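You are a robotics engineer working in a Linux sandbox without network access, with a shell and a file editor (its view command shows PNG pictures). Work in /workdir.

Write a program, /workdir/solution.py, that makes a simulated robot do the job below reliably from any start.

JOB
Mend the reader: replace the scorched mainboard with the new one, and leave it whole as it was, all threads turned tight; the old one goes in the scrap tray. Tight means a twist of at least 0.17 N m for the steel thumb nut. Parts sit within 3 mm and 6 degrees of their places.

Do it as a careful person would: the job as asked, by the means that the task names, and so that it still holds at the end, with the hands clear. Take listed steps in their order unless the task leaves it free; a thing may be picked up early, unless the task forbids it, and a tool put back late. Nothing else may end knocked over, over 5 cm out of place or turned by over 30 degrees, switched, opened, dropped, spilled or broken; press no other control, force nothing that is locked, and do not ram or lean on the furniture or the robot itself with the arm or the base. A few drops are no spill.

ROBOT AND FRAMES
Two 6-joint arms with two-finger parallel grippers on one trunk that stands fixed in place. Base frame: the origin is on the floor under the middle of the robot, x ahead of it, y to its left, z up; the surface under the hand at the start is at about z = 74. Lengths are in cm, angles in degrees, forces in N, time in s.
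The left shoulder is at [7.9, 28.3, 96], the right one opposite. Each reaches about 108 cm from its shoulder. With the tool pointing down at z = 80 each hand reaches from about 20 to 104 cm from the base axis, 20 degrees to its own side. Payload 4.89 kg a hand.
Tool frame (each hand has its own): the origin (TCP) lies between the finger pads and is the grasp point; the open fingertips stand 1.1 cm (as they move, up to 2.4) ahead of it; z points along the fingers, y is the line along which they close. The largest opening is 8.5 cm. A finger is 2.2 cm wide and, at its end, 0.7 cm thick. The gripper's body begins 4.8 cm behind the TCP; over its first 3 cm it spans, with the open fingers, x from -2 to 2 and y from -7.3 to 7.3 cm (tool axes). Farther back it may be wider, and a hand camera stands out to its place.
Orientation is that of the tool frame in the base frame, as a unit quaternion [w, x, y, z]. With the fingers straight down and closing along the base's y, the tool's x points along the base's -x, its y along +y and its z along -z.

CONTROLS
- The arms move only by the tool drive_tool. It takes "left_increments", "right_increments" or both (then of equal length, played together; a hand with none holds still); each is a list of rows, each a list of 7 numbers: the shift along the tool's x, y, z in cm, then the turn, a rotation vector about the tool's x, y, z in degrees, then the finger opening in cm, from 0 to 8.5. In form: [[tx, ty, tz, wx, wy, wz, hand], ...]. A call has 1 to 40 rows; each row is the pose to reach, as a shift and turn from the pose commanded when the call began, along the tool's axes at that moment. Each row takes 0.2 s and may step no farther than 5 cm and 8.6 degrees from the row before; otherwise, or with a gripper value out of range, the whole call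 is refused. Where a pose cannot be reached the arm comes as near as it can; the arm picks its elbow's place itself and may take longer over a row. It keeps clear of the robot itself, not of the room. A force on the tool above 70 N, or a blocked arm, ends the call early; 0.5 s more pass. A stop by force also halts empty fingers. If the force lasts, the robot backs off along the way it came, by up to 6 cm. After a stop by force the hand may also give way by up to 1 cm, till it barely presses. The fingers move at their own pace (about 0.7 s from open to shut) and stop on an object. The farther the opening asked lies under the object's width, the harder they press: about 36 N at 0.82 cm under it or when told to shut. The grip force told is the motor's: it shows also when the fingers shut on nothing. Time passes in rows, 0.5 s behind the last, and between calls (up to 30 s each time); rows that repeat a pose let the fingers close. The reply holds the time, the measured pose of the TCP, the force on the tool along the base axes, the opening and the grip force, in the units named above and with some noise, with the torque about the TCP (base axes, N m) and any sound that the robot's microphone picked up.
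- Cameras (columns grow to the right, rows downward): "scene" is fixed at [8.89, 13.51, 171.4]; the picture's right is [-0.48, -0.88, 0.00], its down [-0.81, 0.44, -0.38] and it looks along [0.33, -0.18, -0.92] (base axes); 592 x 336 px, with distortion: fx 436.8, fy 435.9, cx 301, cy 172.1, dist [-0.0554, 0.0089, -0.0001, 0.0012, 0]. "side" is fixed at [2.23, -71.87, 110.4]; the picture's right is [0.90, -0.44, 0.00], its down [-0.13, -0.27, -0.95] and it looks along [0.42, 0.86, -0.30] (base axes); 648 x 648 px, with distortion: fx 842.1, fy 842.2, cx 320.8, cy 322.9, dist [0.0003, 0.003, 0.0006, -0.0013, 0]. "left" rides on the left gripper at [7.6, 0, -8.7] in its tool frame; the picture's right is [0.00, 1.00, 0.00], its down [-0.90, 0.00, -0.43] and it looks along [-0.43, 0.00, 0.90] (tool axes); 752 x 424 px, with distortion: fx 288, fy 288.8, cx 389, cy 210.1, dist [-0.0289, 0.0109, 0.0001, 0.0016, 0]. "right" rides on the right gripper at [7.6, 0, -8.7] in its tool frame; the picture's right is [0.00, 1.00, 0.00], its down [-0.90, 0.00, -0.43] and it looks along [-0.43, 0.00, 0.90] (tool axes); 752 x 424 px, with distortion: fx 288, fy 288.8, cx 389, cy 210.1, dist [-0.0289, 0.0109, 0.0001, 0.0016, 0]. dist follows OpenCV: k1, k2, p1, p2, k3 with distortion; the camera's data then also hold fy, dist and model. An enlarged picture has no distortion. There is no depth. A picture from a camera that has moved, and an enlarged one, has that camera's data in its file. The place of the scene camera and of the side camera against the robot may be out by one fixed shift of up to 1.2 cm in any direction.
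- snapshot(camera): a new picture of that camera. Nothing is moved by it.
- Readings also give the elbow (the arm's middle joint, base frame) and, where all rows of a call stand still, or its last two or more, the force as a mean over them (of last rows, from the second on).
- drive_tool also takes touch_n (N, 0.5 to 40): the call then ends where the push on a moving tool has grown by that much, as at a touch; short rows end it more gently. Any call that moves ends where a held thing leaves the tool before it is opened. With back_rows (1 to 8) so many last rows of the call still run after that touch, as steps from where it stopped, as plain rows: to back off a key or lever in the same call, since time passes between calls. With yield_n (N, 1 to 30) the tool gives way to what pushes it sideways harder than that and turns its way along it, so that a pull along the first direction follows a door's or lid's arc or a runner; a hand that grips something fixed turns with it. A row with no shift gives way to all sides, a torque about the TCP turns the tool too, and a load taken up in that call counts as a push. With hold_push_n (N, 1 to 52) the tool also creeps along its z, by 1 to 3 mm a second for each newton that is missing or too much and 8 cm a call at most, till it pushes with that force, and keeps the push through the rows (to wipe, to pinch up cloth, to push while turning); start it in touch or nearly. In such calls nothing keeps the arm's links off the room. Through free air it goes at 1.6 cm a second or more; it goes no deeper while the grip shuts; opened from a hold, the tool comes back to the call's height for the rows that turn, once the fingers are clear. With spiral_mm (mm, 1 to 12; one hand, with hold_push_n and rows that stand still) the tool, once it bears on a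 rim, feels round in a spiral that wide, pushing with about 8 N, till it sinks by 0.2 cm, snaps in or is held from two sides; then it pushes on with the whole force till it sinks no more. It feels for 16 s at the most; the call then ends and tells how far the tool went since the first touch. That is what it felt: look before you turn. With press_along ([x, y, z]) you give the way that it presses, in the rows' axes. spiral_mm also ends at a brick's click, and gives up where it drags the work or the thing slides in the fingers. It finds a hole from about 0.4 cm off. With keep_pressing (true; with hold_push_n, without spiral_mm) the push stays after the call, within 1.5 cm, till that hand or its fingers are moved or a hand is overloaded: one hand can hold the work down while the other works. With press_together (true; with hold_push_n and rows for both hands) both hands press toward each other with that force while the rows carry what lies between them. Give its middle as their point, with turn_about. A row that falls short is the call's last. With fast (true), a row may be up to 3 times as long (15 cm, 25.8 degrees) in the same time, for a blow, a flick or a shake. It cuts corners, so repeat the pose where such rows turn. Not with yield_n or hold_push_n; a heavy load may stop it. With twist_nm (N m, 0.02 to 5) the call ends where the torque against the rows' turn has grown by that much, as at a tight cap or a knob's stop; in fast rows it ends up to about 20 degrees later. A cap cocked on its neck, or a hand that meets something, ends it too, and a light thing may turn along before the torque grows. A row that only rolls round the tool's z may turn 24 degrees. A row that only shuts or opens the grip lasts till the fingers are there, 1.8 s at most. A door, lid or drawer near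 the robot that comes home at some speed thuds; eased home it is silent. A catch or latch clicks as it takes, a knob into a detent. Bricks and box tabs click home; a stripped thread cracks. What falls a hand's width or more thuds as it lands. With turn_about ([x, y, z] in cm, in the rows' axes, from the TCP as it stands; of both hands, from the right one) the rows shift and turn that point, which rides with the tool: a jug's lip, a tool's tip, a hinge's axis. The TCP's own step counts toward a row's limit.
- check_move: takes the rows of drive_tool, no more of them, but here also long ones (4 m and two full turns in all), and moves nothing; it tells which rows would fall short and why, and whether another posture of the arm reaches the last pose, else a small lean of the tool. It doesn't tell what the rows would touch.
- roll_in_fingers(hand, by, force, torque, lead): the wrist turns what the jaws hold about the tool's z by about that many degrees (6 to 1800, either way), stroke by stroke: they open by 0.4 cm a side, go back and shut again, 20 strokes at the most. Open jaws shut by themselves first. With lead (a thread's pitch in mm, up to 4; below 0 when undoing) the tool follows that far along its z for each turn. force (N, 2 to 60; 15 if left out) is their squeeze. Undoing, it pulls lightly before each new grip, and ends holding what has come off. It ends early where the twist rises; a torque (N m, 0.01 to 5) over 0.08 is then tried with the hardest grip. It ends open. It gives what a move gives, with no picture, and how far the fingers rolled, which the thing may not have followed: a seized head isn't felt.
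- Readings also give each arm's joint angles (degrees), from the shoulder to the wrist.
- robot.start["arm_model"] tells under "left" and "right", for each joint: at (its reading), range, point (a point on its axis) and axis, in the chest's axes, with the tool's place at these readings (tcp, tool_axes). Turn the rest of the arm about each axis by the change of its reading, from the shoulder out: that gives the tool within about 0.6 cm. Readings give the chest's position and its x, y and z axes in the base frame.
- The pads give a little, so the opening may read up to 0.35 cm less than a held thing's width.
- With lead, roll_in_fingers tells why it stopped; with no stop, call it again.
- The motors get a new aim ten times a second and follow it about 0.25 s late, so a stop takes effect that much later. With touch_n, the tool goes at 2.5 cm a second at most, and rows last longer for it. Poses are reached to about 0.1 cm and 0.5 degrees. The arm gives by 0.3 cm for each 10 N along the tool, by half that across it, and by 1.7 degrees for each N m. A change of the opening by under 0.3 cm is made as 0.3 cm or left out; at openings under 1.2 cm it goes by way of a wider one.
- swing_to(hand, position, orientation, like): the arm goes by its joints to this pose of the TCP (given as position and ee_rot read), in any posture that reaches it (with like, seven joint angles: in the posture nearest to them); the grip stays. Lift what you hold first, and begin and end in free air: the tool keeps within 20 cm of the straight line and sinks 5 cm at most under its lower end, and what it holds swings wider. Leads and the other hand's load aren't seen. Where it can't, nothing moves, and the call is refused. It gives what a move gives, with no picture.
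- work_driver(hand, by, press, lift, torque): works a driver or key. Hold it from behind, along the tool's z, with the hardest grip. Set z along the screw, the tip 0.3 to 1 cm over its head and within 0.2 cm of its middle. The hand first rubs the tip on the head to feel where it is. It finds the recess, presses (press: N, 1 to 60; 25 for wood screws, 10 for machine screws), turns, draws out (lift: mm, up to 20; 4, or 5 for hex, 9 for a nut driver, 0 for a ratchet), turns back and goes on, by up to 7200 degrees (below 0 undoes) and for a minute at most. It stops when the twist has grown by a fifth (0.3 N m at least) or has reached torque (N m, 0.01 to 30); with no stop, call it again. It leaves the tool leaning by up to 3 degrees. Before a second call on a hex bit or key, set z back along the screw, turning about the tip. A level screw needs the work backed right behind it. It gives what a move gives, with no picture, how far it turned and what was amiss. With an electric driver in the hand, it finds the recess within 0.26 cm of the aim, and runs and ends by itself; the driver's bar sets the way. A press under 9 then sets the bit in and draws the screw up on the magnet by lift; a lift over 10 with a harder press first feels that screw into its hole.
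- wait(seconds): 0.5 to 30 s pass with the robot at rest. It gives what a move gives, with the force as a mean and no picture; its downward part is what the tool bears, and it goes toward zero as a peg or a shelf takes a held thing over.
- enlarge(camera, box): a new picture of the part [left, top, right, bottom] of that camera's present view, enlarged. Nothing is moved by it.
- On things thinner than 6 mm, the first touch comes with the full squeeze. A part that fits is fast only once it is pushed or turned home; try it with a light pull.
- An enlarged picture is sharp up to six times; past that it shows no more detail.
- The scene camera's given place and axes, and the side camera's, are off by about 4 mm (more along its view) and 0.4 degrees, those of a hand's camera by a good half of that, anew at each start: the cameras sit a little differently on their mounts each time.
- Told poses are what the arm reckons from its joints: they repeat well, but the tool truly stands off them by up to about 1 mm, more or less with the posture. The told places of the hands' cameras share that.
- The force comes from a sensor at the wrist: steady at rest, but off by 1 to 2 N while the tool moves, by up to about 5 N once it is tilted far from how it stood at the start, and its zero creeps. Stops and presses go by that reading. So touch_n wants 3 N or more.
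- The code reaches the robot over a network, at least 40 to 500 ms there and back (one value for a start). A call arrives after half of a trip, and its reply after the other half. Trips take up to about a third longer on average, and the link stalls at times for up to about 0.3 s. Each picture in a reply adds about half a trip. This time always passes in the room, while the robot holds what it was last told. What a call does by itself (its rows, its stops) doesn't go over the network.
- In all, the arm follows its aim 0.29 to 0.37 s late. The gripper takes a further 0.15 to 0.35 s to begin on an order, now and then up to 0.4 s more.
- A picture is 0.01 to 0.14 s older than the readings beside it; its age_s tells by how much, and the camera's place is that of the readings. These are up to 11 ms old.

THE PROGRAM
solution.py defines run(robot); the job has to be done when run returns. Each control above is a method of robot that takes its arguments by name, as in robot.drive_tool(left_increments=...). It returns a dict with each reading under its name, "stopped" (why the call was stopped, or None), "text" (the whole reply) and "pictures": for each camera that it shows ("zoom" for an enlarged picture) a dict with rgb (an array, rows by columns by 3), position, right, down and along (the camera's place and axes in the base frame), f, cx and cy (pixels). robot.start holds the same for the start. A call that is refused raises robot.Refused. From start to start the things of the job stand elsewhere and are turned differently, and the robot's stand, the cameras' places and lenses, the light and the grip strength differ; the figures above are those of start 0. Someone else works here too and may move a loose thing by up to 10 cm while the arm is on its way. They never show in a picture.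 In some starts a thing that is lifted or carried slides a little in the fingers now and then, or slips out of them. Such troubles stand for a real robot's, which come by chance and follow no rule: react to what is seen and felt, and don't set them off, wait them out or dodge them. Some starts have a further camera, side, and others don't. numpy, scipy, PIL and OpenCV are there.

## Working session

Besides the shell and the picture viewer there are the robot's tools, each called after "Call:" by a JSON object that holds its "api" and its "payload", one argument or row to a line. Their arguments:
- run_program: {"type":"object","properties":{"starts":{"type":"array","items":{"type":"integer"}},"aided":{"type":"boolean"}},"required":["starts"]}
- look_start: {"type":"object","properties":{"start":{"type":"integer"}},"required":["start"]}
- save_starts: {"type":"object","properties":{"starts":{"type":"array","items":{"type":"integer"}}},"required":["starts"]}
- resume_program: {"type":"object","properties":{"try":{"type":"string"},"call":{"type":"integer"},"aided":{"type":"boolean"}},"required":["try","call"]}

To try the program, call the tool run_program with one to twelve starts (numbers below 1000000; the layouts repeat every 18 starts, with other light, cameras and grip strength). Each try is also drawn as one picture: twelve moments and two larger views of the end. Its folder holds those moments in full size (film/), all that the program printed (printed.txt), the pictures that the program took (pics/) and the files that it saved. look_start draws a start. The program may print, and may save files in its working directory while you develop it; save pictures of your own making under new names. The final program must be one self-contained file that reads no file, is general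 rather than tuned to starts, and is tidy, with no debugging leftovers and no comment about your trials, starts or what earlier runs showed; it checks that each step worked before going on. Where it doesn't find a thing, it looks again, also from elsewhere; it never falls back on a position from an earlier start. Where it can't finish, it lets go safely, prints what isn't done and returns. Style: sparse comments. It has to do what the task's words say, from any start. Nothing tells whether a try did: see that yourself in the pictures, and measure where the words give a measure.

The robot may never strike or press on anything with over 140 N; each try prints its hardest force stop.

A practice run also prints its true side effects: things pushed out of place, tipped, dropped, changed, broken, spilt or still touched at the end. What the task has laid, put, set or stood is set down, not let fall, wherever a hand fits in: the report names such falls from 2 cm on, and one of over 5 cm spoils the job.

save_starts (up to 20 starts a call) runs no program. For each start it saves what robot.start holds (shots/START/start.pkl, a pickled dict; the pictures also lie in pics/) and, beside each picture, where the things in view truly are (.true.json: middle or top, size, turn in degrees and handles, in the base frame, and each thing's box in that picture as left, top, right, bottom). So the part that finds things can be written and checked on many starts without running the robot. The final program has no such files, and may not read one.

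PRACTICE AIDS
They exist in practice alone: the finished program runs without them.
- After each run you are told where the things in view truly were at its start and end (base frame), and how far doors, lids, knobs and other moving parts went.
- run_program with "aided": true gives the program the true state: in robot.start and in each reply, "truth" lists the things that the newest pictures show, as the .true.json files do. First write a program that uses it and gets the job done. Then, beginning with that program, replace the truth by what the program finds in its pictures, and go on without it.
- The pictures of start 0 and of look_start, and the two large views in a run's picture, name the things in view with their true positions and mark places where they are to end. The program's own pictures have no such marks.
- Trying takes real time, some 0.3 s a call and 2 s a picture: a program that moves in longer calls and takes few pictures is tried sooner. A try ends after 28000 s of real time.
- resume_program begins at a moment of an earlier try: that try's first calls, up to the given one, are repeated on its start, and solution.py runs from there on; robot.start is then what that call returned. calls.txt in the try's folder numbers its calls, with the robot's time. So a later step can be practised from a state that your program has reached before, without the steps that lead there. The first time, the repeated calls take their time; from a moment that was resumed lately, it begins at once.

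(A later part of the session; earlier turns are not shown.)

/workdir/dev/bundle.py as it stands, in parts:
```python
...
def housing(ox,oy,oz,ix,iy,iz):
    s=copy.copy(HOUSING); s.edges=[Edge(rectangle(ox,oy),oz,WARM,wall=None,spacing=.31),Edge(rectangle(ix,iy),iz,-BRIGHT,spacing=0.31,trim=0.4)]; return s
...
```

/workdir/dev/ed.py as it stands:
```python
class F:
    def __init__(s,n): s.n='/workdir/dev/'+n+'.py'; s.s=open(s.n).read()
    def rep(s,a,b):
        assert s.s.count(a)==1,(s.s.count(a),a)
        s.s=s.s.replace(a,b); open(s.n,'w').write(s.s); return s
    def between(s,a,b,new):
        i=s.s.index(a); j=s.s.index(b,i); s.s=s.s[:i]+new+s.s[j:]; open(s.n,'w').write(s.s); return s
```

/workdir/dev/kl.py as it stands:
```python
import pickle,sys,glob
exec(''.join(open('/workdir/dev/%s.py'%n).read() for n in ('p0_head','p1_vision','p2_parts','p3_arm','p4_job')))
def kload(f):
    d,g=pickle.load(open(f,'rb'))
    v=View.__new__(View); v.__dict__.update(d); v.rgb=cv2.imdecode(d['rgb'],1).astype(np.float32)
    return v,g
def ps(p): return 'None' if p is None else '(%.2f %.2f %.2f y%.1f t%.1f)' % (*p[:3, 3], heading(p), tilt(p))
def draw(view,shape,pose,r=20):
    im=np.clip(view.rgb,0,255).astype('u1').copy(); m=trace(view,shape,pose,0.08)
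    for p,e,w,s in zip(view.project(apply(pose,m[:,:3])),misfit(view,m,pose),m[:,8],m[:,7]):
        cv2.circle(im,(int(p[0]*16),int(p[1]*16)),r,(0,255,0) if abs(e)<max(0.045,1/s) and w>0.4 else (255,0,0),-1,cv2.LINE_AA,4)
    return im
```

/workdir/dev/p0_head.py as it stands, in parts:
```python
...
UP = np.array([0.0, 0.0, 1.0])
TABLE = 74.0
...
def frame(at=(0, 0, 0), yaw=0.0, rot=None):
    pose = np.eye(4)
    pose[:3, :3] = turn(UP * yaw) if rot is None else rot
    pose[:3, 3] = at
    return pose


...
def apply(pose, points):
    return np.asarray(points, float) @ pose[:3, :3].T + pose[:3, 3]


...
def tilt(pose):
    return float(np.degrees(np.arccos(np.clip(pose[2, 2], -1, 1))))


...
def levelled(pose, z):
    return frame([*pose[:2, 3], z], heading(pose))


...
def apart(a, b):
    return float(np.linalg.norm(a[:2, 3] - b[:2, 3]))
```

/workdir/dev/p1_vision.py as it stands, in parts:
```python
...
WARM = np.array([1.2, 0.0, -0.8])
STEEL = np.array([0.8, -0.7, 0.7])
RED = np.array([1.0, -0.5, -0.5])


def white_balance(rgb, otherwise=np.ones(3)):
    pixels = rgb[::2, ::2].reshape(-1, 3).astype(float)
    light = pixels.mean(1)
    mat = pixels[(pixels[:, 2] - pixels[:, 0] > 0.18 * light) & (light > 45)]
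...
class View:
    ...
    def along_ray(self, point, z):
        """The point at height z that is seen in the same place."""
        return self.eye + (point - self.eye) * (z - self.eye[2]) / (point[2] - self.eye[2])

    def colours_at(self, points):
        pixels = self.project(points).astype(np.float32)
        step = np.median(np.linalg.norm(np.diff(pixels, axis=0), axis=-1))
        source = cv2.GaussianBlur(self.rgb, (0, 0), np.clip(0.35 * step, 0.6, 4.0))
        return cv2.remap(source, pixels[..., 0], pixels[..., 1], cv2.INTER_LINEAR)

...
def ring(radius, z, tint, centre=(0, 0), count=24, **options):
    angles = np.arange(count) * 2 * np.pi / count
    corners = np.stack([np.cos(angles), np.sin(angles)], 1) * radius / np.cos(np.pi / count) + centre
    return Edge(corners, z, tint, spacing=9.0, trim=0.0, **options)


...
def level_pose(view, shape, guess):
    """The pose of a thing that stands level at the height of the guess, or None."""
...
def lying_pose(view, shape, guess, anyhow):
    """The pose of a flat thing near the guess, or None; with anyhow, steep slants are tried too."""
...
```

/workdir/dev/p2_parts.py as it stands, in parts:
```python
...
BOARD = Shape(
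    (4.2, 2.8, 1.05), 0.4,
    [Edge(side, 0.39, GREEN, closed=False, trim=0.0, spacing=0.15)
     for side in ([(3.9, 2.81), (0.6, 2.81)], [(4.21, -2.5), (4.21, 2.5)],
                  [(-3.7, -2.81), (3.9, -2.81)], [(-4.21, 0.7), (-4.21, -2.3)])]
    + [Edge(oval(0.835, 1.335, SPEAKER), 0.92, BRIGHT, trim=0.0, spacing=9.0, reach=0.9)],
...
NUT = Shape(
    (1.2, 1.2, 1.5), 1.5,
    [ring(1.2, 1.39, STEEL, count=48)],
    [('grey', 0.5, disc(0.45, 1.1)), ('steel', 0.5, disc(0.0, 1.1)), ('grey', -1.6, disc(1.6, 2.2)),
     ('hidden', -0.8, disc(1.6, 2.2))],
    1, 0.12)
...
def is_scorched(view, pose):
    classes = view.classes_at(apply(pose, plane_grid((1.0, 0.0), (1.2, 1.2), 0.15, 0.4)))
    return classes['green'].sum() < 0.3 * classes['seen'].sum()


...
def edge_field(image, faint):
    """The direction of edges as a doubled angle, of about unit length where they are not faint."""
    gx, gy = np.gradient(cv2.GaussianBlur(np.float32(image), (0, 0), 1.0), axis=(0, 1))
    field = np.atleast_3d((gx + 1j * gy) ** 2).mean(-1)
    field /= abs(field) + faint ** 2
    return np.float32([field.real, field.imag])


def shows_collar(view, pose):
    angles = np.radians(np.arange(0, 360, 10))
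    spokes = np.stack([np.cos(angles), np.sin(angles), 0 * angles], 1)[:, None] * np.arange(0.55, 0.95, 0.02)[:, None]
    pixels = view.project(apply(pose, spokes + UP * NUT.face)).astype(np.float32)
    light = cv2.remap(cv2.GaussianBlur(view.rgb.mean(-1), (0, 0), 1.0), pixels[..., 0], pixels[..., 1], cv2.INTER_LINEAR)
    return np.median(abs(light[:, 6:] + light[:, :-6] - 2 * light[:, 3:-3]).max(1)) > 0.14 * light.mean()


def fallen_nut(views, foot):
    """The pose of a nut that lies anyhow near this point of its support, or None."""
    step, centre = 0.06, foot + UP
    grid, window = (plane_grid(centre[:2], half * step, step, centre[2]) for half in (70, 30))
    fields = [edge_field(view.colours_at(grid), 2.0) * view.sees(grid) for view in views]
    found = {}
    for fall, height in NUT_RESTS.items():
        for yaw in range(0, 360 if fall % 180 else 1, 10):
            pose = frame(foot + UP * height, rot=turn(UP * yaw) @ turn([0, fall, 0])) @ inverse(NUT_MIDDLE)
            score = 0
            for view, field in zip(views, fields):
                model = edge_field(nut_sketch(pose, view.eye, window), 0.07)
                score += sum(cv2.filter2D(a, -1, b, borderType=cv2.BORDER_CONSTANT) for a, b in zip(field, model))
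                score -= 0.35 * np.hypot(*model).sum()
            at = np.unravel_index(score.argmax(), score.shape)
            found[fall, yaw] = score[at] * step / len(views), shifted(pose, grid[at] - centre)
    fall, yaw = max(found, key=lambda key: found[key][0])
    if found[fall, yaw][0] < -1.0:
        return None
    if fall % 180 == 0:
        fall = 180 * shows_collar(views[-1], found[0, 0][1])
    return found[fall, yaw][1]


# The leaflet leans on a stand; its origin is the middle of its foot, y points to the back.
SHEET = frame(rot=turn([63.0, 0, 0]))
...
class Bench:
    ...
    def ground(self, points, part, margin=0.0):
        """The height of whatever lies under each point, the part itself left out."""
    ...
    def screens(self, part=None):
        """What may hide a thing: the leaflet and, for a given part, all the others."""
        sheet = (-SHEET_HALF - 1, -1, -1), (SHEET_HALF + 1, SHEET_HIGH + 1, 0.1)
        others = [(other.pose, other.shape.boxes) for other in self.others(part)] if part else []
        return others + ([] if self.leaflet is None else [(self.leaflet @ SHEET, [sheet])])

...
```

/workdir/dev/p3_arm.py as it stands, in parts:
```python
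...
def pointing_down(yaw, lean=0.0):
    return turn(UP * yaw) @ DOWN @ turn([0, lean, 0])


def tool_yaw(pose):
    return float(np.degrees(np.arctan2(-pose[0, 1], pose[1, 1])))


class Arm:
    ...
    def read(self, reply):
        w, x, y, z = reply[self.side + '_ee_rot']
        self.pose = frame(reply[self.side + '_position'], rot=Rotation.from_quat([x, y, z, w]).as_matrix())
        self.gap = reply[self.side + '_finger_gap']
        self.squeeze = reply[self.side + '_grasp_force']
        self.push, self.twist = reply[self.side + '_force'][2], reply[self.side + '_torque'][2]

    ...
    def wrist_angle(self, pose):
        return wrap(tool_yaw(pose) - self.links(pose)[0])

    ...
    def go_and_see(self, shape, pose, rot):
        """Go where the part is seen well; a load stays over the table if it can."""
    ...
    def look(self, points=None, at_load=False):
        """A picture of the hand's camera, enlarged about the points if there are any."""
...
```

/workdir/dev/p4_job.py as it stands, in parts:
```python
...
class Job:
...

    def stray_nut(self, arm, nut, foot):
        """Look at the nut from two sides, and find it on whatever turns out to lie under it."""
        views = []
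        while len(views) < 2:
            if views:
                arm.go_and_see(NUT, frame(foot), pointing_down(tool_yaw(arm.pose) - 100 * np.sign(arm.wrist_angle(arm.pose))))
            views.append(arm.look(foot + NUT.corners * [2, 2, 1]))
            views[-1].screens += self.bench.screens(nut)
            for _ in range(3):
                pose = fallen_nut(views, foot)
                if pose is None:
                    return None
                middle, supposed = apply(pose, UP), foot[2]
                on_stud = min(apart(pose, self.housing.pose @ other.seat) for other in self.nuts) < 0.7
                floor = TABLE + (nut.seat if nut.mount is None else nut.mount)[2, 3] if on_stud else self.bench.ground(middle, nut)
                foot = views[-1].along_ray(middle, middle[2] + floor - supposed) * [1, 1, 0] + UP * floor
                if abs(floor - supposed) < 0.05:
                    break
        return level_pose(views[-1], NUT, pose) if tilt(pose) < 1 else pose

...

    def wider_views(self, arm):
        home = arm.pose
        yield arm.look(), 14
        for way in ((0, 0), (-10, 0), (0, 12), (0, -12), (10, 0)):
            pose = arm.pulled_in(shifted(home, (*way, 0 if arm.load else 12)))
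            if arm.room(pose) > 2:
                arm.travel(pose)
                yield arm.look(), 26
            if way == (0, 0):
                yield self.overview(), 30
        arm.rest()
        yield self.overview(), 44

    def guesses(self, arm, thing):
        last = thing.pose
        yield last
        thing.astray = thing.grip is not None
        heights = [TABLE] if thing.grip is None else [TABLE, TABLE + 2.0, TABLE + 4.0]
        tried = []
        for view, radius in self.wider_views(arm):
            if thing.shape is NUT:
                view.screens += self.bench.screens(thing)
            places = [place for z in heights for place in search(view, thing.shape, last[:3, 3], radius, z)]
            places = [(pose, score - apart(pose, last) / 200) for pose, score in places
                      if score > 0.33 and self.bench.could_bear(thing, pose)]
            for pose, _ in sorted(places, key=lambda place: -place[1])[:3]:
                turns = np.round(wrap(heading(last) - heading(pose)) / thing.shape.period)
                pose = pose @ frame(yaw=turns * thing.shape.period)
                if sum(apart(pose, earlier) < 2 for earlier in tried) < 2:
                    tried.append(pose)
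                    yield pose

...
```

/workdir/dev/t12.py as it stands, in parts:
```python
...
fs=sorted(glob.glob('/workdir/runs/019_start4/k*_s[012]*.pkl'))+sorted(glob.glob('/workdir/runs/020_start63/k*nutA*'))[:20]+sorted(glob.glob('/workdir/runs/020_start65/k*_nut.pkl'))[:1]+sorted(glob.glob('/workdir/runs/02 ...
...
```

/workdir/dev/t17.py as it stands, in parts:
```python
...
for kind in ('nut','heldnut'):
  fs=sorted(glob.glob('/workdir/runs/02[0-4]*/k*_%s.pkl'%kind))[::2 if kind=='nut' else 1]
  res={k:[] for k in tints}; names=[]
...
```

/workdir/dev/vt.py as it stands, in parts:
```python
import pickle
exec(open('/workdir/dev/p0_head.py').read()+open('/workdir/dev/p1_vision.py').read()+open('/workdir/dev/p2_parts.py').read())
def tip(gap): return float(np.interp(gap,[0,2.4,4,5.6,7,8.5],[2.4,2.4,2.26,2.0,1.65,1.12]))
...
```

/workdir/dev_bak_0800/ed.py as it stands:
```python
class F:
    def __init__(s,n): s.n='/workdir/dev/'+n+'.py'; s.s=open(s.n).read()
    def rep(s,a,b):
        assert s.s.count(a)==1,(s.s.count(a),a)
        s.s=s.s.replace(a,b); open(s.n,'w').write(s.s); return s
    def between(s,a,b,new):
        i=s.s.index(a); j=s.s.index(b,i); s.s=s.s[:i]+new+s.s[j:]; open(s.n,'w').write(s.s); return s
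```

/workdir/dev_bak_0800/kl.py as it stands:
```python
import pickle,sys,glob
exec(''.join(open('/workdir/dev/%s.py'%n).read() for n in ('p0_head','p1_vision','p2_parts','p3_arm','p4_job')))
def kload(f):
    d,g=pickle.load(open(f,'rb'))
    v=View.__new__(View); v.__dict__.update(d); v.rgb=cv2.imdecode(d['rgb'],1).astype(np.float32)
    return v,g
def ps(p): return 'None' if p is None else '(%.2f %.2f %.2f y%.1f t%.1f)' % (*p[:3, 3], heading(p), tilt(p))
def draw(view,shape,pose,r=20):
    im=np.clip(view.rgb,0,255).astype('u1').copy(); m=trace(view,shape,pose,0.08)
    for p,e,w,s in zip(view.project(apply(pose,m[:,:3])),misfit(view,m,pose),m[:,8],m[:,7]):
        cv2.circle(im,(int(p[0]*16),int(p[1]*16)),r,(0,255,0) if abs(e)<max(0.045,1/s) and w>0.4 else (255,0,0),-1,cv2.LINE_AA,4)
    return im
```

View /workdir/m.png

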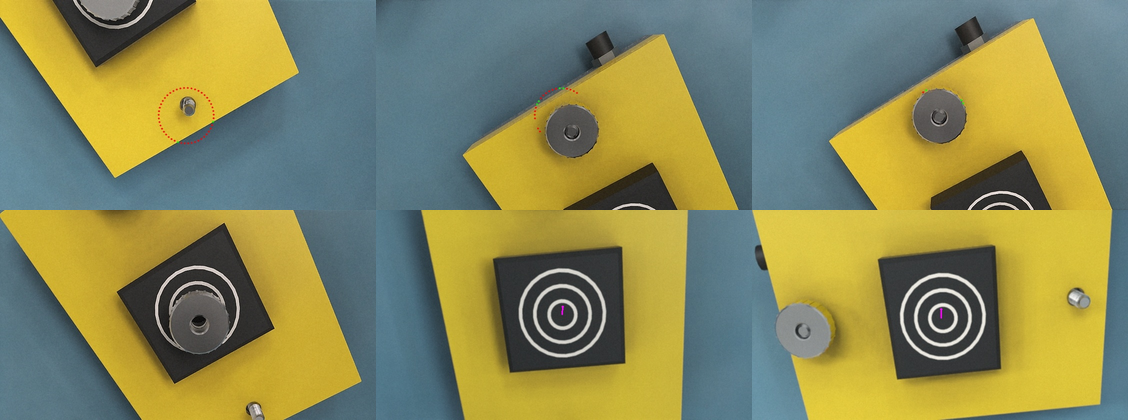

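```bash
cd /workdir/dev; cat > e13.py <<'EOF'
from ed import F
F('p1_vision').rep("STEEL = np.array([0.8, -0.7, 0.7])\nRED = np.array([1.0, -0.5, -0.5])\n", """RED = np.array([1.0, -0.5, -0.5])


def steely(rgb):
    return 0.7 * rgb.mean(-1) - abs(rgb[..., 0] - rgb[..., 2] - 5)
""")
p=F('p2_parts')
p.rep("ring(1.2, 1.39, STEEL, count=48)", "ring(1.2, 1.39, steely, count=48)")
p.rep('''def shows_collar(''', '''def without_print(image):
    """Wipe out thin white lines on black, like the rings on the speaker."""
    wiped = cv2.morphologyEx(image, cv2.MORPH_OPEN, np.ones((7, 7), np.uint8))
    return np.where(wiped.mean(-1, keepdims=True) < 60, wiped, image)


def shows_collar(''')
p.rep("edge_field(view.colours_at(grid), 2.0)", "edge_field(without_print(view.colours_at(grid)), 2.0)")
j=F('p4_job')
j.between("    def stray_nut(", "    def wider_views(", '''    def floor_under(self, nut, point):
        if min(apart(frame(point), self.housing.pose @ other.seat) for other in self.nuts) < 0.7:
            return TABLE + (nut.seat if nut.mount is None else nut.mount)[2, 3]
        return self.bench.ground(point, nut)

    def stray_nut(self, arm, nut, foot):
        """Look at the nut from two sides, and find it on whatever turns out to lie under it."""
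        foot = np.array([*foot[:2], max(foot[2], self.floor_under(nut, foot))])
        views = []
        while len(views) < 2:
            if views:
                arm.go_and_see(NUT, frame(foot), pointing_down(tool_yaw(arm.pose) - 100 * np.sign(arm.wrist_angle(arm.pose))))
            views.append(arm.look(foot + NUT.corners * [2, 2, 1]))
            views[-1].screens += self.bench.screens(nut)
            for _ in range(3):
                pose = fallen_nut(views, foot)
                if pose is None:
                    return None
                middle, supposed = apply(pose, UP), foot[2]
                floor = self.floor_under(nut, middle)
                foot = views[-1].along_ray(middle, middle[2] + floor - supposed) * [1, 1, 0] + UP * floor
                if abs(floor - supposed) < 0.05:
                    break
        return level_pose(views[-1], NUT, pose) if tilt(pose) < 1 else pose

    def measure(self, arm, thing, guess, anyhow=False):
        """The thing's pose from an enlarged picture, or None if it is not about where it was guessed."""
        if thing.shape is NUT and anyhow:
            return self.stray_nut(arm, thing, guess[:3, 3])
        margin = 1.3 if anyhow else 1.1
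        view = arm.look(apply(guess, thing.shape.corners * [margin, margin, 1]))
        pose = level_pose(view, thing.shape, guess) if thing.shape is NUT or thing.grip is None else None
        if pose is None and thing.shape is not NUT:
            pose = lying_pose(view, thing.shape, guess, anyhow)
        if pose is None or thing.shape is BOARD and is_scorched(view, pose) != (thing is self.old):
            return None
        return levelled(pose, TABLE) if thing.grip is None else pose

''')
j.rep("[TABLE, TABLE + 2.0, TABLE + 4.0]", "TABLE + np.array([0.0, 2.0, 4.0, 5.6])")
EOF
python e13.py
cat > t18.py <<'EOF'
exec(open('kl.py').read())
src=open('p2_parts.py').read(); i=src.index('def fallen_nut'); j=src.index('# The leaflet leans')
exec(src[i:j].replace('def fallen_nut','def fs').replace("    if found[fall, yaw][0] < -1.0:\n        return None\n","    sc=found[fall,yaw][0]\n").replace("return found[fall, yaw][1]","return sc,fall,yaw,found[fall,yaw][1]"))
wp=without_print
def run(f,z=None):
    global without_print
    v,g=kload(f); foot=g[:3,3].copy()
    if z: foot[2]=z
    s=''
    for w in (lambda x:x, wp):
        without_print=w
        sc,fall,yaw,p=fs([v],foot); s+=' | %5.1f f%3d y%3d (%.2f %.2f)'%(sc,fall,yaw,*apply(p,UP)[:2])
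    print(f[14:],'%.1f'%foot[2],s,flush=True)
if len(sys.argv)>1:
    for f in sorted(glob.glob('/workdir/runs/02[0-4]*/v*nutA.jpg'))[int(sys.argv[1])::2]:
        if '1007/v04' in f or '1007/v05' in f: continue
        run(f.replace('/v0','/k0').replace('.jpg','.pkl'))
else:
    for z in (78,79.6): 
        for f in ('024_start1003/k0475','024_start1007/k0461','024_start1007/k0474','024_start1007/k0487'): run('/workdir/runs/'+f+'_nutA.pkl',z)
EOF
python t18.py; (python t18.py 0 > m1.txt & python t18.py 1 > m2.txt; wait); cat m1.txt m2.txt | sort
```

```text
024_start1003/k0475_nutA.pkl 78.0  |  -5.5 f180 y  0 (42.16 13.48) |  -5.5 f180 y  0 (42.16 13.48)
024_start1007/k0461_nutA.pkl 78.0  |  -5.5 f180 y  0 (72.63 19.55) |  -5.5 f180 y  0 (72.63 19.55)
024_start1007/k0474_nutA.pkl 78.0  |  -5.1 f180 y  0 (72.63 19.73) |  -5.1 f180 y  0 (72.63 19.73)
024_start1007/k0487_nutA.pkl 78.0  |  -4.7 f180 y  0 (72.69 19.69) |  -4.7 f180 y  0 (72.69 19.69)
024_start1003/k0475_nutA.pkl 79.6  |   9.9 f  0 y  0 (40.42 15.34) |  12.3 f  0 y  0 (40.42 15.28)
024_start1007/k0461_nutA.pkl 79.6  |  24.1 f180 y  0 (70.47 18.05) |  -4.7 f180 y  0 (72.15 16.67)
024_start1007/k0474_nutA.pkl 79.6  |  24.5 f180 y  0 (70.35 18.23) |  -4.9 f 44 y120 (71.85 19.37)
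024_start1007/k0487_nutA.pkl 79.6  |  23.9 f180 y  0 (70.53 18.31) |  -4.4 f180 y  0 (72.39 19.63)
020_start63/k0242_nutA.pkl 78.0  |  -7.3 f 90 y 90 (76.78 5.25) |  -7.3 f 90 y 90 (76.78 5.25)
020_start63/k0263_nutA.pkl 78.0  |   2.0 f 44 y170 (59.40 -3.98) |  -0.9 f 44 y230 (59.40 -3.68)
020_start63/k0284_nutA.pkl 78.0  |  -6.4 f  0 y  0 (42.14 35.84) |  -6.4 f  0 y  0 (42.14 35.84)
020_start63/k0304_nutA.pkl 78.0  |  -8.4 f 44 y210 (41.71 25.62) |  -8.2 f 44 y200 (41.77 25.62)
020_start63/k0329_nutA.pkl 76.0  |  12.1 f  0 y  0 (50.89 -0.54) |  12.1 f  0 y  0 (50.89 -0.54)
020_start63/k0340_nutA.pkl 75.7  |  12.1 f  0 y  0 (50.90 -0.80) |  12.1 f  0 y  0 (50.90 -0.80)
020_start63/k0351_nutA.pkl 75.7  |  12.5 f  0 y  0 (50.94 -0.86) |  12.5 f  0 y  0 (50.94 -0.86)
020_start63/k0360_nutA.pkl 75.7  |  12.6 f  0 y  0 (50.97 -0.78) |  12.6 f  0 y  0 (50.97 -0.78)
020_start63/k0371_nutA.pkl 75.7  |  12.2 f  0 y  0 (51.00 -0.83) |  12.2 f  0 y  0 (51.00 -0.83)
020_start63/k0382_nutA.pkl 75.7  |  13.8 f  0 y  0 (50.97 -0.82) |  13.8 f  0 y  0 (50.97 -0.82)
020_start63/k0393_nutA.pkl 75.7  |  12.8 f  0 y  0 (51.00 -0.79) |  12.8 f  0 y  0 (51.00 -0.79)
020_start63/k0404_nutA.pkl 75.7  |  12.6 f  0 y  0 (50.97 -0.84) |  12.6 f  0 y  0 (50.97 -0.84)
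020_start63/k0415_nutA.pkl 75.7  |  13.2 f  0 y  0 (51.00 -0.82) |  13.2 f  0 y  0 (51.00 -0.82)
020_start63/k0426_nutA.pkl 75.7  |  12.2 f  0 y  0 (51.02 -0.81) |  12.2 f  0 y  0 (51.02 -0.81)
020_start63/k0437_nutA.pkl 75.7  |  12.9 f  0 y  0 (50.94 -0.80) |  12.9 f  0 y  0 (50.94 -0.80)
020_start63/k0446_nutA.pkl 75.7  |  13.3 f  0 y  0 (51.02 -0.78) |  13.3 f  0 y  0 (51.02 -0.78)
020_start63/k0457_nutA.pkl 75.7  |  12.8 f  0 y  0 (51.00 -0.82) |  12.8 f  0 y  0 (51.00 -0.82)
020_start63/k0466_nutA.pkl 75.7  |  12.4 f  0 y  0 (50.97 -0.81) |  12.4 f  0 y  0 (50.97 -0.81)
020_start63/k0475_nutA.pkl 75.7  |  13.5 f  0 y  0 (50.99 -0.80) |  13.5 f  0 y  0 (50.99 -0.80)
020_start63/k0486_nutA.pkl 75.7  |  12.5 f  0 y  0 (50.95 -0.78) |  12.5 f  0 y  0 (50.95 -0.78)
020_start63/k0495_nutA.pkl 75.7  |  12.9 f  0 y  0 (50.99 -0.82) |  12.9 f  0 y  0 (50.99 -0.82)
020_start63/k0506_nutA.pkl 75.7  |  12.1 f  0 y  0 (51.02 -0.82) |  12.1 f  0 y  0 (51.02 -0.82)
020_start63/k0516_nutA.pkl 75.7  |  11.9 f  0 y  0 (50.98 -0.80) |  11.9 f  0 y  0 (50.98 -0.80)
020_start63/k0527_nutA.pkl 75.7  |  13.3 f  0 y  0 (51.01 -0.78) |  13.4 f  0 y  0 (51.01 -0.78)
020_start63/k0538_nutA.pkl 75.7  |  12.1 f  0 y  0 (50.98 -0.82) |  12.0 f  0 y  0 (50.98 -0.82)
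020_start63/k0549_nutA.pkl 75.7  |  13.1 f  0 y  0 (51.01 -0.80) |  13.1 f  0 y  0 (51.01 -0.80)
020_start63/k0560_nutA.pkl 75.7  |  12.2 f  0 y  0 (50.98 -0.86) |  12.1 f  0 y  0 (50.98 -0.86)
020_start63/k0571_nutA.pkl 75.7  |  13.1 f  0 y  0 (51.01 -0.78) |  13.1 f  0 y  0 (51.01 -0.78)
020_start63/k0582_nutA.pkl 75.7  |  11.9 f  0 y  0 (50.97 -0.76) |  11.8 f  0 y  0 (50.97 -0.76)
020_start63/k0592_nutA.pkl 75.7  |  13.4 f  0 y  0 (50.95 -0.80) |  13.4 f  0 y  0 (50.95 -0.80)
020_start63/k0603_nutA.pkl 75.7  |  13.1 f  0 y  0 (50.97 -0.80) |  13.1 f  0 y  0 (50.97 -0.80)
020_start63/k0614_nutA.pkl 75.7  |  12.7 f  0 y  0 (50.99 -0.78) |  12.7 f  0 y  0 (50.99 -0.78)
020_start63/k0625_nutA.pkl 75.7  |  12.9 f  0 y  0 (50.97 -0.82) |  12.8 f  0 y  0 (50.97 -0.82)
020_start63/k0634_nutA.pkl 75.7  |  12.0 f  0 y  0 (51.00 -0.80) |  12.0 f  0 y  0 (51.00 -0.80)
020_start63/k0645_nutA.pkl 75.7  |  12.7 f  0 y  0 (50.96 -0.86) |  12.7 f  0 y  0 (50.96 -0.86)
020_start63/k0656_nutA.pkl 75.7  |  12.5 f  0 y  0 (51.00 -0.78) |  12.5 f  0 y  0 (51.00 -0.78)
020_start63/k0667_nutA.pkl 75.7  |  12.6 f  0 y  0 (50.96 -0.82) |  12.7 f  0 y  0 (50.96 -0.82)
020_start63/k0678_nutA.pkl 75.7  |  12.5 f  0 y  0 (51.00 -0.80) |  12.5 f  0 y  0 (51.00 -0.80)
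020_start63/k0688_nutA.pkl 75.7  |  12.2 f  0 y  0 (51.02 -0.85) |  12.2 f  0 y  0 (51.02 -0.85)
020_start63/k0699_nutA.pkl 75.7  |  12.7 f  0 y  0 (50.99 -0.78) |  12.7 f  0 y  0 (50.99 -0.78)
020_start63/k0708_nutA.pkl 75.7  |  12.4 f  0 y  0 (51.02 -0.82) |  12.4 f  0 y  0 (51.02 -0.82)
020_start63/k0719_nutA.pkl 75.7  |  12.1 f  0 y  0 (50.99 -0.81) |  12.1 f  0 y  0 (50.99 -0.81)
020_start63/k0729_nutA.pkl 75.7  |  12.5 f  0 y  0 (51.02 -0.79) |  12.5 f  0 y  0 (51.02 -0.79)
020_start63/k0740_nutA.pkl 75.7  |  12.7 f  0 y  0 (50.99 -0.84) |  12.7 f  0 y  0 (50.99 -0.84)
020_start63/k0751_nutA.pkl 75.7  |  12.6 f  0 y  0 (50.97 -0.82) |  12.6 f  0 y  0 (50.97 -0.82)
020_start63/k0760_nutA.pkl 75.7  |  12.5 f  0 y  0 (50.99 -0.81) |  12.5 f  0 y  0 (50.99 -0.81)
020_start63/k0770_nutA.pkl 75.7  |  13.4 f  0 y  0 (50.95 -0.79) |  13.4 f  0 y  0 (50.95 -0.79)
020_start63/k0781_nutA.pkl 75.7  |  12.3 f  0 y  0 (50.99 -0.78) |  12.3 f  0 y  0 (50.99 -0.78)
020_start63/k0790_nutA.pkl 75.7  |  12.6 f  0 y  0 (51.02 -0.82) |  12.6 f  0 y  0 (51.02 -0.82)
020_start63/k0801_nutA.pkl 75.7  |  11.2 f  0 y  0 (50.98 -0.81) |  11.2 f  0 y  0 (50.98 -0.81)
020_start63/k0810_nutA.pkl 75.7  |  12.5 f  0 y  0 (51.01 -0.78) |  12.5 f  0 y  0 (51.01 -0.78)
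020_start63/k0821_nutA.pkl 75.7  |  12.7 f  0 y  0 (50.98 -0.78) |  12.7 f  0 y  0 (50.98 -0.78)
020_start63/k0832_nutA.pkl 75.7  |  13.2 f  0 y  0 (50.95 -0.82) |  13.2 f  0 y  0 (50.95 -0.82)
020_start63/k0843_nutA.pkl 75.7  |  12.5 f  0 y  0 (50.97 -0.81) |  12.5 f  0 y  0 (50.97 -0.81)
020_start63/k0854_nutA.pkl 75.7  |  12.7 f  0 y  0 (51.01 -0.79) |  12.7 f  0 y  0 (51.01 -0.79)
020_start63/k0865_nutA.pkl 75.7  |  13.3 f  0 y  0 (50.97 -0.78) |  13.3 f  0 y  0 (50.97 -0.78)
020_start63/k0874_nutA.pkl 75.7  |  11.6 f  0 y  0 (51.01 -0.82) |  11.5 f  0 y  0 (51.01 -0.82)
020_start63/k0883_nutA.pkl 75.7  |  11.5 f  0 y  0 (50.97 -0.81) |  11.5 f  0 y  0 (50.97 -0.81)
020_start63/k0893_nutA.pkl 75.7  |  12.9 f  0 y  0 (51.00 -0.79) |  12.9 f  0 y  0 (51.00 -0.79)
020_start63/k0904_nutA.pkl 75.7  |  12.3 f  0 y  0 (50.97 -0.83) |  12.3 f  0 y  0 (50.97 -0.83)
020_start63/k0915_nutA.pkl 75.7  |  11.7 f  0 y  0 (51.00 -0.82) |  11.7 f  0 y  0 (51.00 -0.82)
020_start63/k0924_nutA.pkl 75.7  |  12.8 f  0 y  0 (51.02 -0.80) |  12.8 f  0 y  0 (51.02 -0.80)
020_start63/k0933_nutA.pkl 75.7  |  12.7 f  0 y  0 (50.99 -0.79) |  12.7 f  0 y  0 (50.99 -0.79)
020_start63/k0942_nutA.pkl 75.7  |  13.1 f  0 y  0 (50.97 -0.84) |  13.1 f  0 y  0 (50.97 -0.84)
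020_start63/k0953_nutA.pkl 75.7  |  12.7 f  0 y  0 (50.99 -0.82) |  12.7 f  0 y  0 (50.99 -0.82)
020_start63/k0964_nutA.pkl 75.7  |  13.8 f  0 y  0 (50.96 -0.80) |  13.8 f  0 y  0 (50.96 -0.80)
020_start63/k0975_nutA.pkl 75.7  |  12.8 f  0 y  0 (50.99 -0.78) |  12.8 f  0 y  0 (50.99 -0.78)
020_start63/k0986_nutA.pkl 75.7  |  11.6 f  0 y  0 (50.95 -0.84) |  11.6 f  0 y  0 (50.95 -0.84)
020_start63/k0995_nutA.pkl 75.7  |  12.6 f  0 y  0 (50.98 -0.82) |  12.6 f  0 y  0 (50.98 -0.82)Traceback (most recent call last):
  File "/workdir/dev/t18.py", line 17, in <module>
    run(f.replace('/v0','/k0').replace('.jpg','.pkl'))
    ~~~^^^^^^^^^^^^^^^^^^^^^^^^^^^^^^^^^^^^^^^^^^^^^^^
  File "/workdir/dev/t18.py", line 7, in run
    v,g=kload(f); foot=g[:3,3].copy()
        ~~~~~^^^
  File "<string>", line 4, in kload
FileNotFoundError: [Errno 2] No such file or directory: '/workdir/runs/020_start63/v1004_nutA.pkl'
Traceback (most recent call last):
  File "/workdir/dev/t18.py", line 17, in <module>
    run(f.replace('/v0','/k0').replace('.jpg','.pkl'))
    ~~~^^^^^^^^^^^^^^^^^^^^^^^^^^^^^^^^^^^^^^^^^^^^^^^
  File "/workdir/dev/t18.py", line 7, in run
    v,g=kload(f); foot=g[:3,3].copy()
        ~~~~~^^^
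  File "<string>", line 4, in kload
FileNotFoundError: [Errno 2] No such file or directory: '/workdir/runs/020_start63/v1015_nutA.pkl'
```

```bash
cd /workdir/dev; sed -i "s#02\[0-4\]\*/v\*nutA.jpg#02[1-4]*/v0*nutA.jpg#" t18.py; (python t18.py 0 > m1.txt & python t18.py 1 > m2.txt; wait); cat m1.txt m2.txt | sort | awk -F'|' '{split($2,a," "); split($3,b," "); if ($2!=$3) print}' | head -40; cat m1.txt m2.txt | wc -l; cd ../runs; grep -v "refine" 024_start1000/log.txt | awk '/DROP/{c=1} c' | cut -c1-200 | head -30; grep -v "refine" 024_start1010/log.txt | awk '/===== 4/{c=1} c' | cut -c1-200 | head -50; head -20 024_start1010/log.txt | cut -c1-250
```

```text
021_start69/k0112_nutA.pkl 74.0  |  10.6 f 90 y 90 (85.03 10.60) |  10.7 f 90 y 90 (85.03 10.60)
021_start69/k0128_nutA.pkl 74.0  |  15.6 f  0 y  0 (70.24 16.76) |  15.6 f  0 y  0 (70.24 16.76)
021_start69/k0384_nutA.pkl 74.0  |  12.4 f  0 y  0 (70.25 16.71) |  12.4 f  0 y  0 (70.25 16.71)
021_start72/k0255_nutA.pkl 74.0  |  20.2 f180 y  0 (46.21 21.49) |  20.3 f180 y  0 (46.21 21.49)
021_start72/k0266_nutA.pkl 73.5  |  16.9 f180 y  0 (46.21 21.49) |  16.2 f180 y  0 (46.21 21.49)
021_start72/k0277_nutA.pkl 73.5  |  15.2 f180 y  0 (46.21 21.49) |  13.7 f180 y  0 (46.21 21.55)
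021_start72/k0288_nutA.pkl 73.5  |  16.7 f180 y  0 (46.23 21.54) |  16.2 f180 y  0 (46.23 21.54)
021_start72/k0299_nutA.pkl 73.5  |  17.7 f180 y  0 (46.25 21.46) |  17.7 f180 y  0 (46.25 21.46)
021_start72/k0310_nutA.pkl 73.5  |  17.9 f180 y  0 (46.23 21.45) |  17.8 f180 y  0 (46.23 21.45)
021_start72/k0321_nutA.pkl 73.5  |  14.2 f180 y  0 (46.16 21.49) |  11.9 f180 y  0 (46.22 21.55)
021_start72/k0332_nutA.pkl 73.5  |  15.4 f180 y  0 (46.24 21.53) |  13.2 f180 y  0 (46.24 21.53)
021_start72/k0343_nutA.pkl 73.5  |  17.8 f180 y  0 (46.26 21.46) |  17.8 f180 y  0 (46.26 21.46)
021_start73/k0060_nutA.pkl 74.0  |  13.6 f  0 y  0 (47.94 33.18) |  13.6 f  0 y  0 (47.94 33.18)
021_start73/k0098_nutA.pkl 79.5  |  11.6 f  0 y  0 (65.29 15.68) |  12.6 f 44 y190 (65.59 15.74)
021_start76/k0241_nutA.pkl 74.0  |  17.7 f  0 y  0 (31.98 -3.08) |  17.7 f  0 y  0 (31.98 -3.08)
021_start78/k0050_nutA.pkl 79.5  |  17.1 f  0 y  0 (61.13 15.21) |  17.9 f  0 y  0 (61.13 15.21)
022_start72/k0014_nutA.pkl 74.0  |  18.8 f180 y  0 (46.24 21.50) |  18.9 f180 y  0 (46.24 21.50)
022_start72/k0024_nutA.pkl 73.5  |  16.2 f180 y  0 (46.89 22.38) |  16.2 f180 y  0 (46.89 22.38)
022_start72/k0042_nutA.pkl 74.0  |   1.5 f 90 y190 (49.86 6.38) |   1.5 f 90 y190 (49.86 6.38)
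022_start72/k0061_nutA.pkl 74.0  |  15.3 f  0 y  0 (30.88 1.76) |  15.3 f  0 y  0 (30.88 1.76)
024_start1000/k0051_nutA.pkl 74.0  |   5.7 f 90 y 40 (66.48 36.79) |   5.7 f 90 y 40 (66.48 36.79)
024_start1000/k0058_nutA.pkl 74.2  |   3.3 f 90 y 40 (66.42 36.79) |   3.3 f 90 y 40 (66.42 36.79)
024_start1000/k0064_nutA.pkl 74.2  |   3.1 f 90 y 30 (66.52 36.59) |   3.1 f 90 y 30 (66.52 36.59)
024_start1000/k0070_nutA.pkl 74.2  |   4.0 f 90 y 30 (66.50 36.58) |   4.0 f 90 y 30 (66.50 36.58)
024_start1000/k0076_nutA.pkl 74.2  |   3.6 f 90 y 30 (66.48 36.56) |   3.6 f 90 y 30 (66.48 36.56)
024_start1000/k0082_nutA.pkl 74.2  |   3.5 f 90 y 30 (66.52 36.54) |   3.5 f 90 y 30 (66.52 36.54)
024_start1000/k0088_nutA.pkl 74.2  |   2.9 f 90 y 30 (66.50 36.59) |   3.0 f 90 y 30 (66.50 36.59)
024_start1000/k0094_nutA.pkl 74.2  |   3.4 f 90 y 40 (66.42 36.75) |   3.4 f 90 y 40 (66.42 36.75)
024_start1000/k0100_nutA.pkl 74.2  |   3.2 f 90 y 30 (66.52 36.56) |   3.3 f 90 y 30 (66.52 36.56)
024_start1001/k0056_nutA.pkl 74.0  |  15.2 f  0 y  0 (83.06 18.53) |  15.2 f  0 y  0 (83.06 18.53)
024_start1001/k0098_nutA.pkl 74.0  |  14.5 f  0 y  0 (67.82 25.25) |  14.5 f  0 y  0 (67.82 25.25)
024_start1002/k0058_nutA.pkl 74.0  |  12.9 f180 y  0 (55.05 29.79) |  12.7 f180 y  0 (55.05 29.79)
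024_start1002/k0076_nutA.pkl 74.0  |   2.0 f 90 y180 (49.24 32.00) |   2.0 f 90 y180 (49.24 32.00)
024_start1002/k0094_nutA.pkl 74.0  |  13.8 f  0 y  0 (49.12 32.06) |  13.8 f  0 y  0 (49.12 32.06)
024_start1002/k0135_nutA.pkl 74.0  |  15.2 f  0 y  0 (62.04 6.08) |  15.2 f  0 y  0 (62.04 6.08)
024_start1002/k0374_nutA.pkl 74.0  |  15.0 f  0 y  0 (49.29 32.54) |  15.0 f  0 y  0 (49.29 32.54)
024_start1002/k0458_nutA.pkl 79.5  |  10.6 f  0 y  0 (54.61 19.02) |  11.4 f  0 y  0 (54.61 19.02)
024_start1003/k0055_nutA.pkl 74.0  |  14.1 f  0 y  0 (51.18 1.87) |  14.1 f  0 y  0 (51.18 1.87)
024_start1003/k0096_nutA.pkl 74.0  |  11.9 f 44 y200 (26.99 -0.23) |  10.6 f180 y  0 (26.81 -0.29)
024_start1003/k0113_nutA.pkl 74.0  |   7.7 f 90 y150 (30.36 1.94) |   7.5 f 90 y150 (30.36 1.94)
70
[  43  127.7] DROP first thumb nut 10 of 13
[  44  131.7]     l 16  [65.04 36.02 83.12] w129 t0.3 gap 2.72 0.1 F [-0.5, -0.6, -0.1] T [0.08, -0.1, -0.01]  
[  44  131.7] withdraw
[  45  133.0]     l 1  [65.04 36.02 83.12] w129 t0.3 gap 3.44 0.2 F [-0.6, -0.4, -0.2] T [0.06, -0.11, -0.01]  
[  46  134.6]     l 4  [65.02 36.02 88.16] w129 t0.2 gap 3.44 0.1 F [0.2, 0.1, 0.4] T [0.0, 0.02, -0.02]  
[  47  135.6]     r 1  [ 41.98 -26.96 102.03] w-3 t0.1 gap 8.53 0.1 F [0.1, -0.1, 0.7] T [0.0, 0.05, 0.03]  
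[  47  135.6] choose first thumb nut  
[  47  135.6]    -> left  [65.04 36.01 76.92] w122 t0 width 2.38 cost 0.0 crowd 0.0 sink 0.00 stretch 48.1 room 5.5
[  47  135.6] find left first thumb nut 
[  48  137.3]     l 4  [62.01 39.77 88.1 ] w118 t0.1 gap 3.44 0.0 F [-0.4, 0.2, -0.4] T [-0.02, -0.08, 0.0]  
[  48  137.3] measure left first thumb nut  
[  50  143.5]     l 24  [70.72 39.01 88.1 ] w20 t0.2 gap 3.44 0.0 F [-0.4, 0.1, 0.0] T [-0.02, -0.07, 0.0]  
[  51  143.5]    -> first thumb nut (65.59 36.09 75.20 y40.0 t90.0) from (65.04 36.01 74.00 y-6.2 t0.0) anyhow
[  51  143.5] pick left first thumb nut 
[  51  143.5] pick left first thumb nut 
[  51  143.5] reach_round left first thumb nut 
[  51  143.5] choose first thumb nut  
[  51  143.5]    -> left MAKESHIFT [66.96 37.24 77.17] w-152 t22 width 2.38 cost -0.4 crowd 0.0 sink 0.00 stretch 57.6 room -0.7
[  51  143.5] TROUBLE in reach_round the left arm has no free way
[  51  143.5] TROUBLE in pick the left arm has no free way
[  51  143.5] TROUBLE in pick the left arm has no free way
[  51  143.5] withdraw
[  52  145.9]     l 3  [70.72 39.01 88.11] w20 t0.2 gap 3.44 0.1 F [-0.3, 0.0, -0.2] T [-0.02, -0.06, 0.0]  
[  53  146.9]     r 1  [ 41.98 -26.97 102.03] w-2 t0.1 gap 8.53 0.0 F [-0.1, -0.1, 0.6] T [0.01, 0.01, 0.02]  
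[  53  146.9] choose first thumb nut  
[  53  146.9]    -> left MAKESHIFT [66.96 37.24 77.17] w-152 t22 width 2.38 cost -0.4 crowd 0.0 sink 0.00 stretch 57.6 room -0.7
[  53  146.9] find left first thumb nut 
[  54  154.1]     l 32  [62.92 33.84 88.14] w-139 t0.3 gap 3.44 0.0 F [0.3, 0.0, 0.9] T [0.01, 0.04, 0.0]  
[  55  155.9]     l 5  [62.71 33.63 88.16] w-145 t0.3 gap 3.44 0.1 F [0.2, 0.5, -0.1] T [-0.07, 0.02, 0.0]  
[  55  155.9] measure left first thumb nut  
[ 163  429.3] ===== 4 take off the clamp bar
[ 163  429.3] park clamp bar
[ 163  429.3] choose clamp bar  
[ 163  429.3]    -> left  [36.92 20.1  79.25] w-33 t0 width 2.60 cost 0.0 crowd 0.0 sink 0.00 stretch 26.5 room 15.1
[ 163  429.3] find left housing 
[ 164  434.4]     l 20  [38.42 18.47 83.98] w-31 t0.3 gap 3.84 0.0 F [0.4, 0.1, -0.1] T [-0.02, 0.05, -0.02]  ['head pan, tilt: [12.0, 59.5]']
[ 164  434.4] measure left housing  
[ 165  434.4]    -> housing (36.90 20.10 74.00 y132.4 t0.0) from (36.92 20.10 74.00 y132.4 t0.0) 
[ 165  434.4] measure left clamp bar 
[ 166  434.4]    -> clamp bar (36.91 20.11 76.70 y132.4 t0.0) from (36.90 20.10 76.70 y132.4 t0.0) 
[ 166  434.4] pick left clamp bar 
[ 166  434.4] pick left clamp bar 
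[ 166  434.4] reach_round left clamp bar 
[ 166  434.4] choose clamp bar  
[ 166  434.4]    -> left  [36.91 20.11 79.25] w-33 t0 width 2.60 cost 0.0 crowd 0.0 sink 0.00 stretch 26.5 room 15.1
[ 167  437.1]     l 3  [36.94 20.16 82.55] w-33 t0.2 gap 3.84 0.0 F [0.0, -0.2, -0.3] T [0.04, 0.0, -0.02]  ['head pan, tilt: [12.0, 59.5]']
[ 168  439.0]     l 5 {'touch_n': 5} [36.83 20.09 80.97] w-33 t0.2 gap 3.84 0.0 F [-0.1, -0.1, -0.2] T [0.02, -0.01, -0.02]  ['head pan, tilt: [12.0, 59.5]']
[ 168  439.0] measure left clamp bar 
[ 169  439.0]    -> clamp bar (36.88 20.15 76.70 y132.3 t0.0) from (36.91 20.11 76.70 y132.4 t0.0) 
[ 170  440.9]     l 2  [36.96 20.1  81.09] w-33 t0.3 gap 3.84 0.1 F [-0.6, 0.2, -0.5] T [-0.04, -0.08, -0.02]  ['head pan, tilt: [12.0, 59.5]']
[ 171  442.2]     l 2  [36.8  20.22 81.06] w-33 t0.3 gap 3.84 0.1 F [0.1, 0.2, -0.2] T [-0.04, 0.02, -0.03]  ['head pan, tilt: [12.0, 59.5]']
[ 172  445.0]     l 9 {'touch_n': 5} [36.9  20.11 79.25] w-33 t0.3 gap 3.84 0.0 F [-0.3, 0.0, -0.4] T [0.01, -0.02, -0.02]  ['head pan, tilt: [12.0, 59.5]']
[ 173  447.3]     l 1  [36.9  20.1  79.25] w-33 t0.3 gap 2.6 46.2 F [-0.3, 0.1, -0.1] T [0.0, -0.04, -0.02]  ['head pan, tilt: [12.0, 59.5]']
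[ 174  450.2]     l 10 {'touch_n': 7} [36.89 20.14 82.65] w-33 t0.2 gap 2.6 45.8 F [-0.2, 0.6, -1.3] T [-0.09, -0.03, -0.03]  ['head pan, tilt: [12.0, 59.5]']
[ 175  453.2]     l 10  [50.91 19.86 82.71] w-37 t0.5 gap 2.6 46.0 F [-0.3, 0.2, -0.6] T [-0.04, -0.06, -0.02]  ['head pan, tilt: [12.0, 59.5]']
[ 175  453.2] gauge left
[ 176  453.2]    -> hold change [-0.03  0.01 -0.07] [0.1 0.2 0. ]
[ 177  453.2] withdraw
[ 178  455.7]     l 3  [50.91 19.86 82.7 ] w-37 t0.5 gap 2.6 46.3 F [-0.2, 0.2, -0.5] T [-0.04, -0.04, -0.03]  ['head pan, tilt: [12.0, 59.5]']
[ 179  456.8]     r 1  [ 42.   -26.99 101.94] w-3 t0.0 gap 8.53 0.1 F [1.0, -0.1, -0.4] T [0.05, 0.16, -0.01]  ['head pan, tilt: [12.0, 59.5]']
[ 179  456.8] reserve_spot clamp bar
[ 179  456.8] TROUBLE in reserve_spot there is no free place for the clamp bar
[ 179  456.8] withdraw
[ 180  458.8]     l 3  [50.88 19.87 82.79] w-37 t0.5 gap 2.6 45.7 F [-0.2, -0.1, -0.2] T [0.01, -0.03, -0.02]  ['head pan, tilt: [12.0, 59.5]']
[ 181  459.9]     r 1  [ 42.   -26.99 101.94] w-3 t0.0 gap 8.53 0.1 F [0.8, -0.2, 0.0] T [0.07, 0.14, -0.01]  ['head pan, tilt: [12.0, 59.5]']
[ 181  459.9] lay_aside left
[ 181  459.9] reserve_spot clamp bar
[ 181  459.9] TROUBLE in reserve_spot there is no free place for the clamp bar
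[ 181  459.9] TROUBLE in lay_aside there is no free place for the clamp bar
[ 181  459.9] withdraw
[ 182  461.4]     l 1  [50.88 19.87 82.79] w-37 t0.5 gap 2.6 46.9 F [-0.2, -0.1, -0.3] T [0.01, -0.04, -0.02]  ['head pan, tilt: [12.0, 59.5]']
[ 183  462.6]     r 1  [ 42.   -26.99 101.94] w-3 t0.0 gap 8.53 0.1 F [1.1, -0.2, -0.3] T [0.06, 0.17, -0.02]  ['head pan, tilt: [12.0, 59.5]']
[ 183  462.6] lay_aside left
[ 183  462.6] reserve_spot clamp bar
[ 183  462.6] TROUBLE in reserve_spot there is no free place for the clamp bar
[ 183  462.6] TROUBLE in lay_aside there is no free place for the clamp bar
[ 183  462.6] withdraw
[ 184  464.1]     l 1  [50.88 19.87 82.79] w-37 t0.5 gap 2.6 46.1 F [0.0, -0.1, -0.3] T [0.0, -0.01, -0.02]  ['head pan, tilt: [12.0, 59.5]']
[ 185  465.2]     r 1  [ 42.   -26.99 101.94] w-3 t0.0 gap 8.53 0.1 F [1.0, -0.2, -0.3] T [0.07, 0.15, -0.01]  ['head pan, tilt: [12.0, 59.5]']
[ 185  465.2] lay_aside left
[   0    0.0] ===== 0 find the parts
[   0    0.0] survey
[   2    3.5]     l 6  [ 39.99  40.   101.97] w-20 t0.0 gap 8.53 0.0 F [-0.4, 0.1, -0.1] T [-0.03, -0.04, 0.0]  ['head pan, tilt: [12.0, 59.5]']
[   3    7.2]     r 14  [ 41.99 -27.   101.94] w-3 t0.0 gap 8.53 0.1 F [0.3, 0.2, -0.4] T [0.03, 0.04, -0.02]  ['head pan, tilt: [12.0, 59.5]']
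[   6    7.2]       search (44, 42) 76.0 (37.05 20.10 76.00 y132.0 t0.0) 0.71
[   6    7.2]       search (44, 42) 76.0 (37.05 20.10 76.00 y132.0 t0.0) 0.71
[   6    7.2]       search (44, 42) 74.0 (42.45 -1.50 74.00 y6.0 t0.0) 0.98
[   6    7.2]       search (44, 42) 74.0 (42.45 -1.50 74.00 y6.0 t0.0) 0.98
[   6    7.2]       search (44, 42) 75.4 (45.00 -17.10 75.40 y-96.0 t0.0) 0.86
[   6    7.2]       search (44, 42) 75.4 (44.70 -17.10 75.40 y-90.0 t0.0) 0.68
[   6    7.2]    -> leaflet (62.60 1.10 74.00 y-81.0 t0.0) ('cover', '(37.05 20.10 76.00 y132.0 t0.0)') ('scrap tray', '(42.45 -1.50 74.00 y6.0 t0.0)') ('new board', '(45.00 -17.10 75.40 y-96.0 t0.0)')
[   6    7.2] reserve_spot cover
[   6    7.2] choose cover  
[   6    7.2]    -> left  [37.05 20.1  80.44] w57 t0 width 4.80 cost 0.0 crowd 0.0 sink 0.00 stretch 27.0 room 16.2
[   6    7.2]    -> (53.00 33.00 74.00 y132.0 t0.0)
[   6    7.2] reserve_spot clamp bar
[   6    7.2] choose clamp bar  
[   6    7.2]    -> left  [34.02 23.47 79.33] w138 t8 width 2.60 cost 2.3 crowd 19.7 sink 1.28 stretch 18.4 room 13.0
[   6    7.2]    -> (49.00 22.00 74.00 y132.0 t0.0)
[   6    7.2] reserve_spot first thumb nut
```

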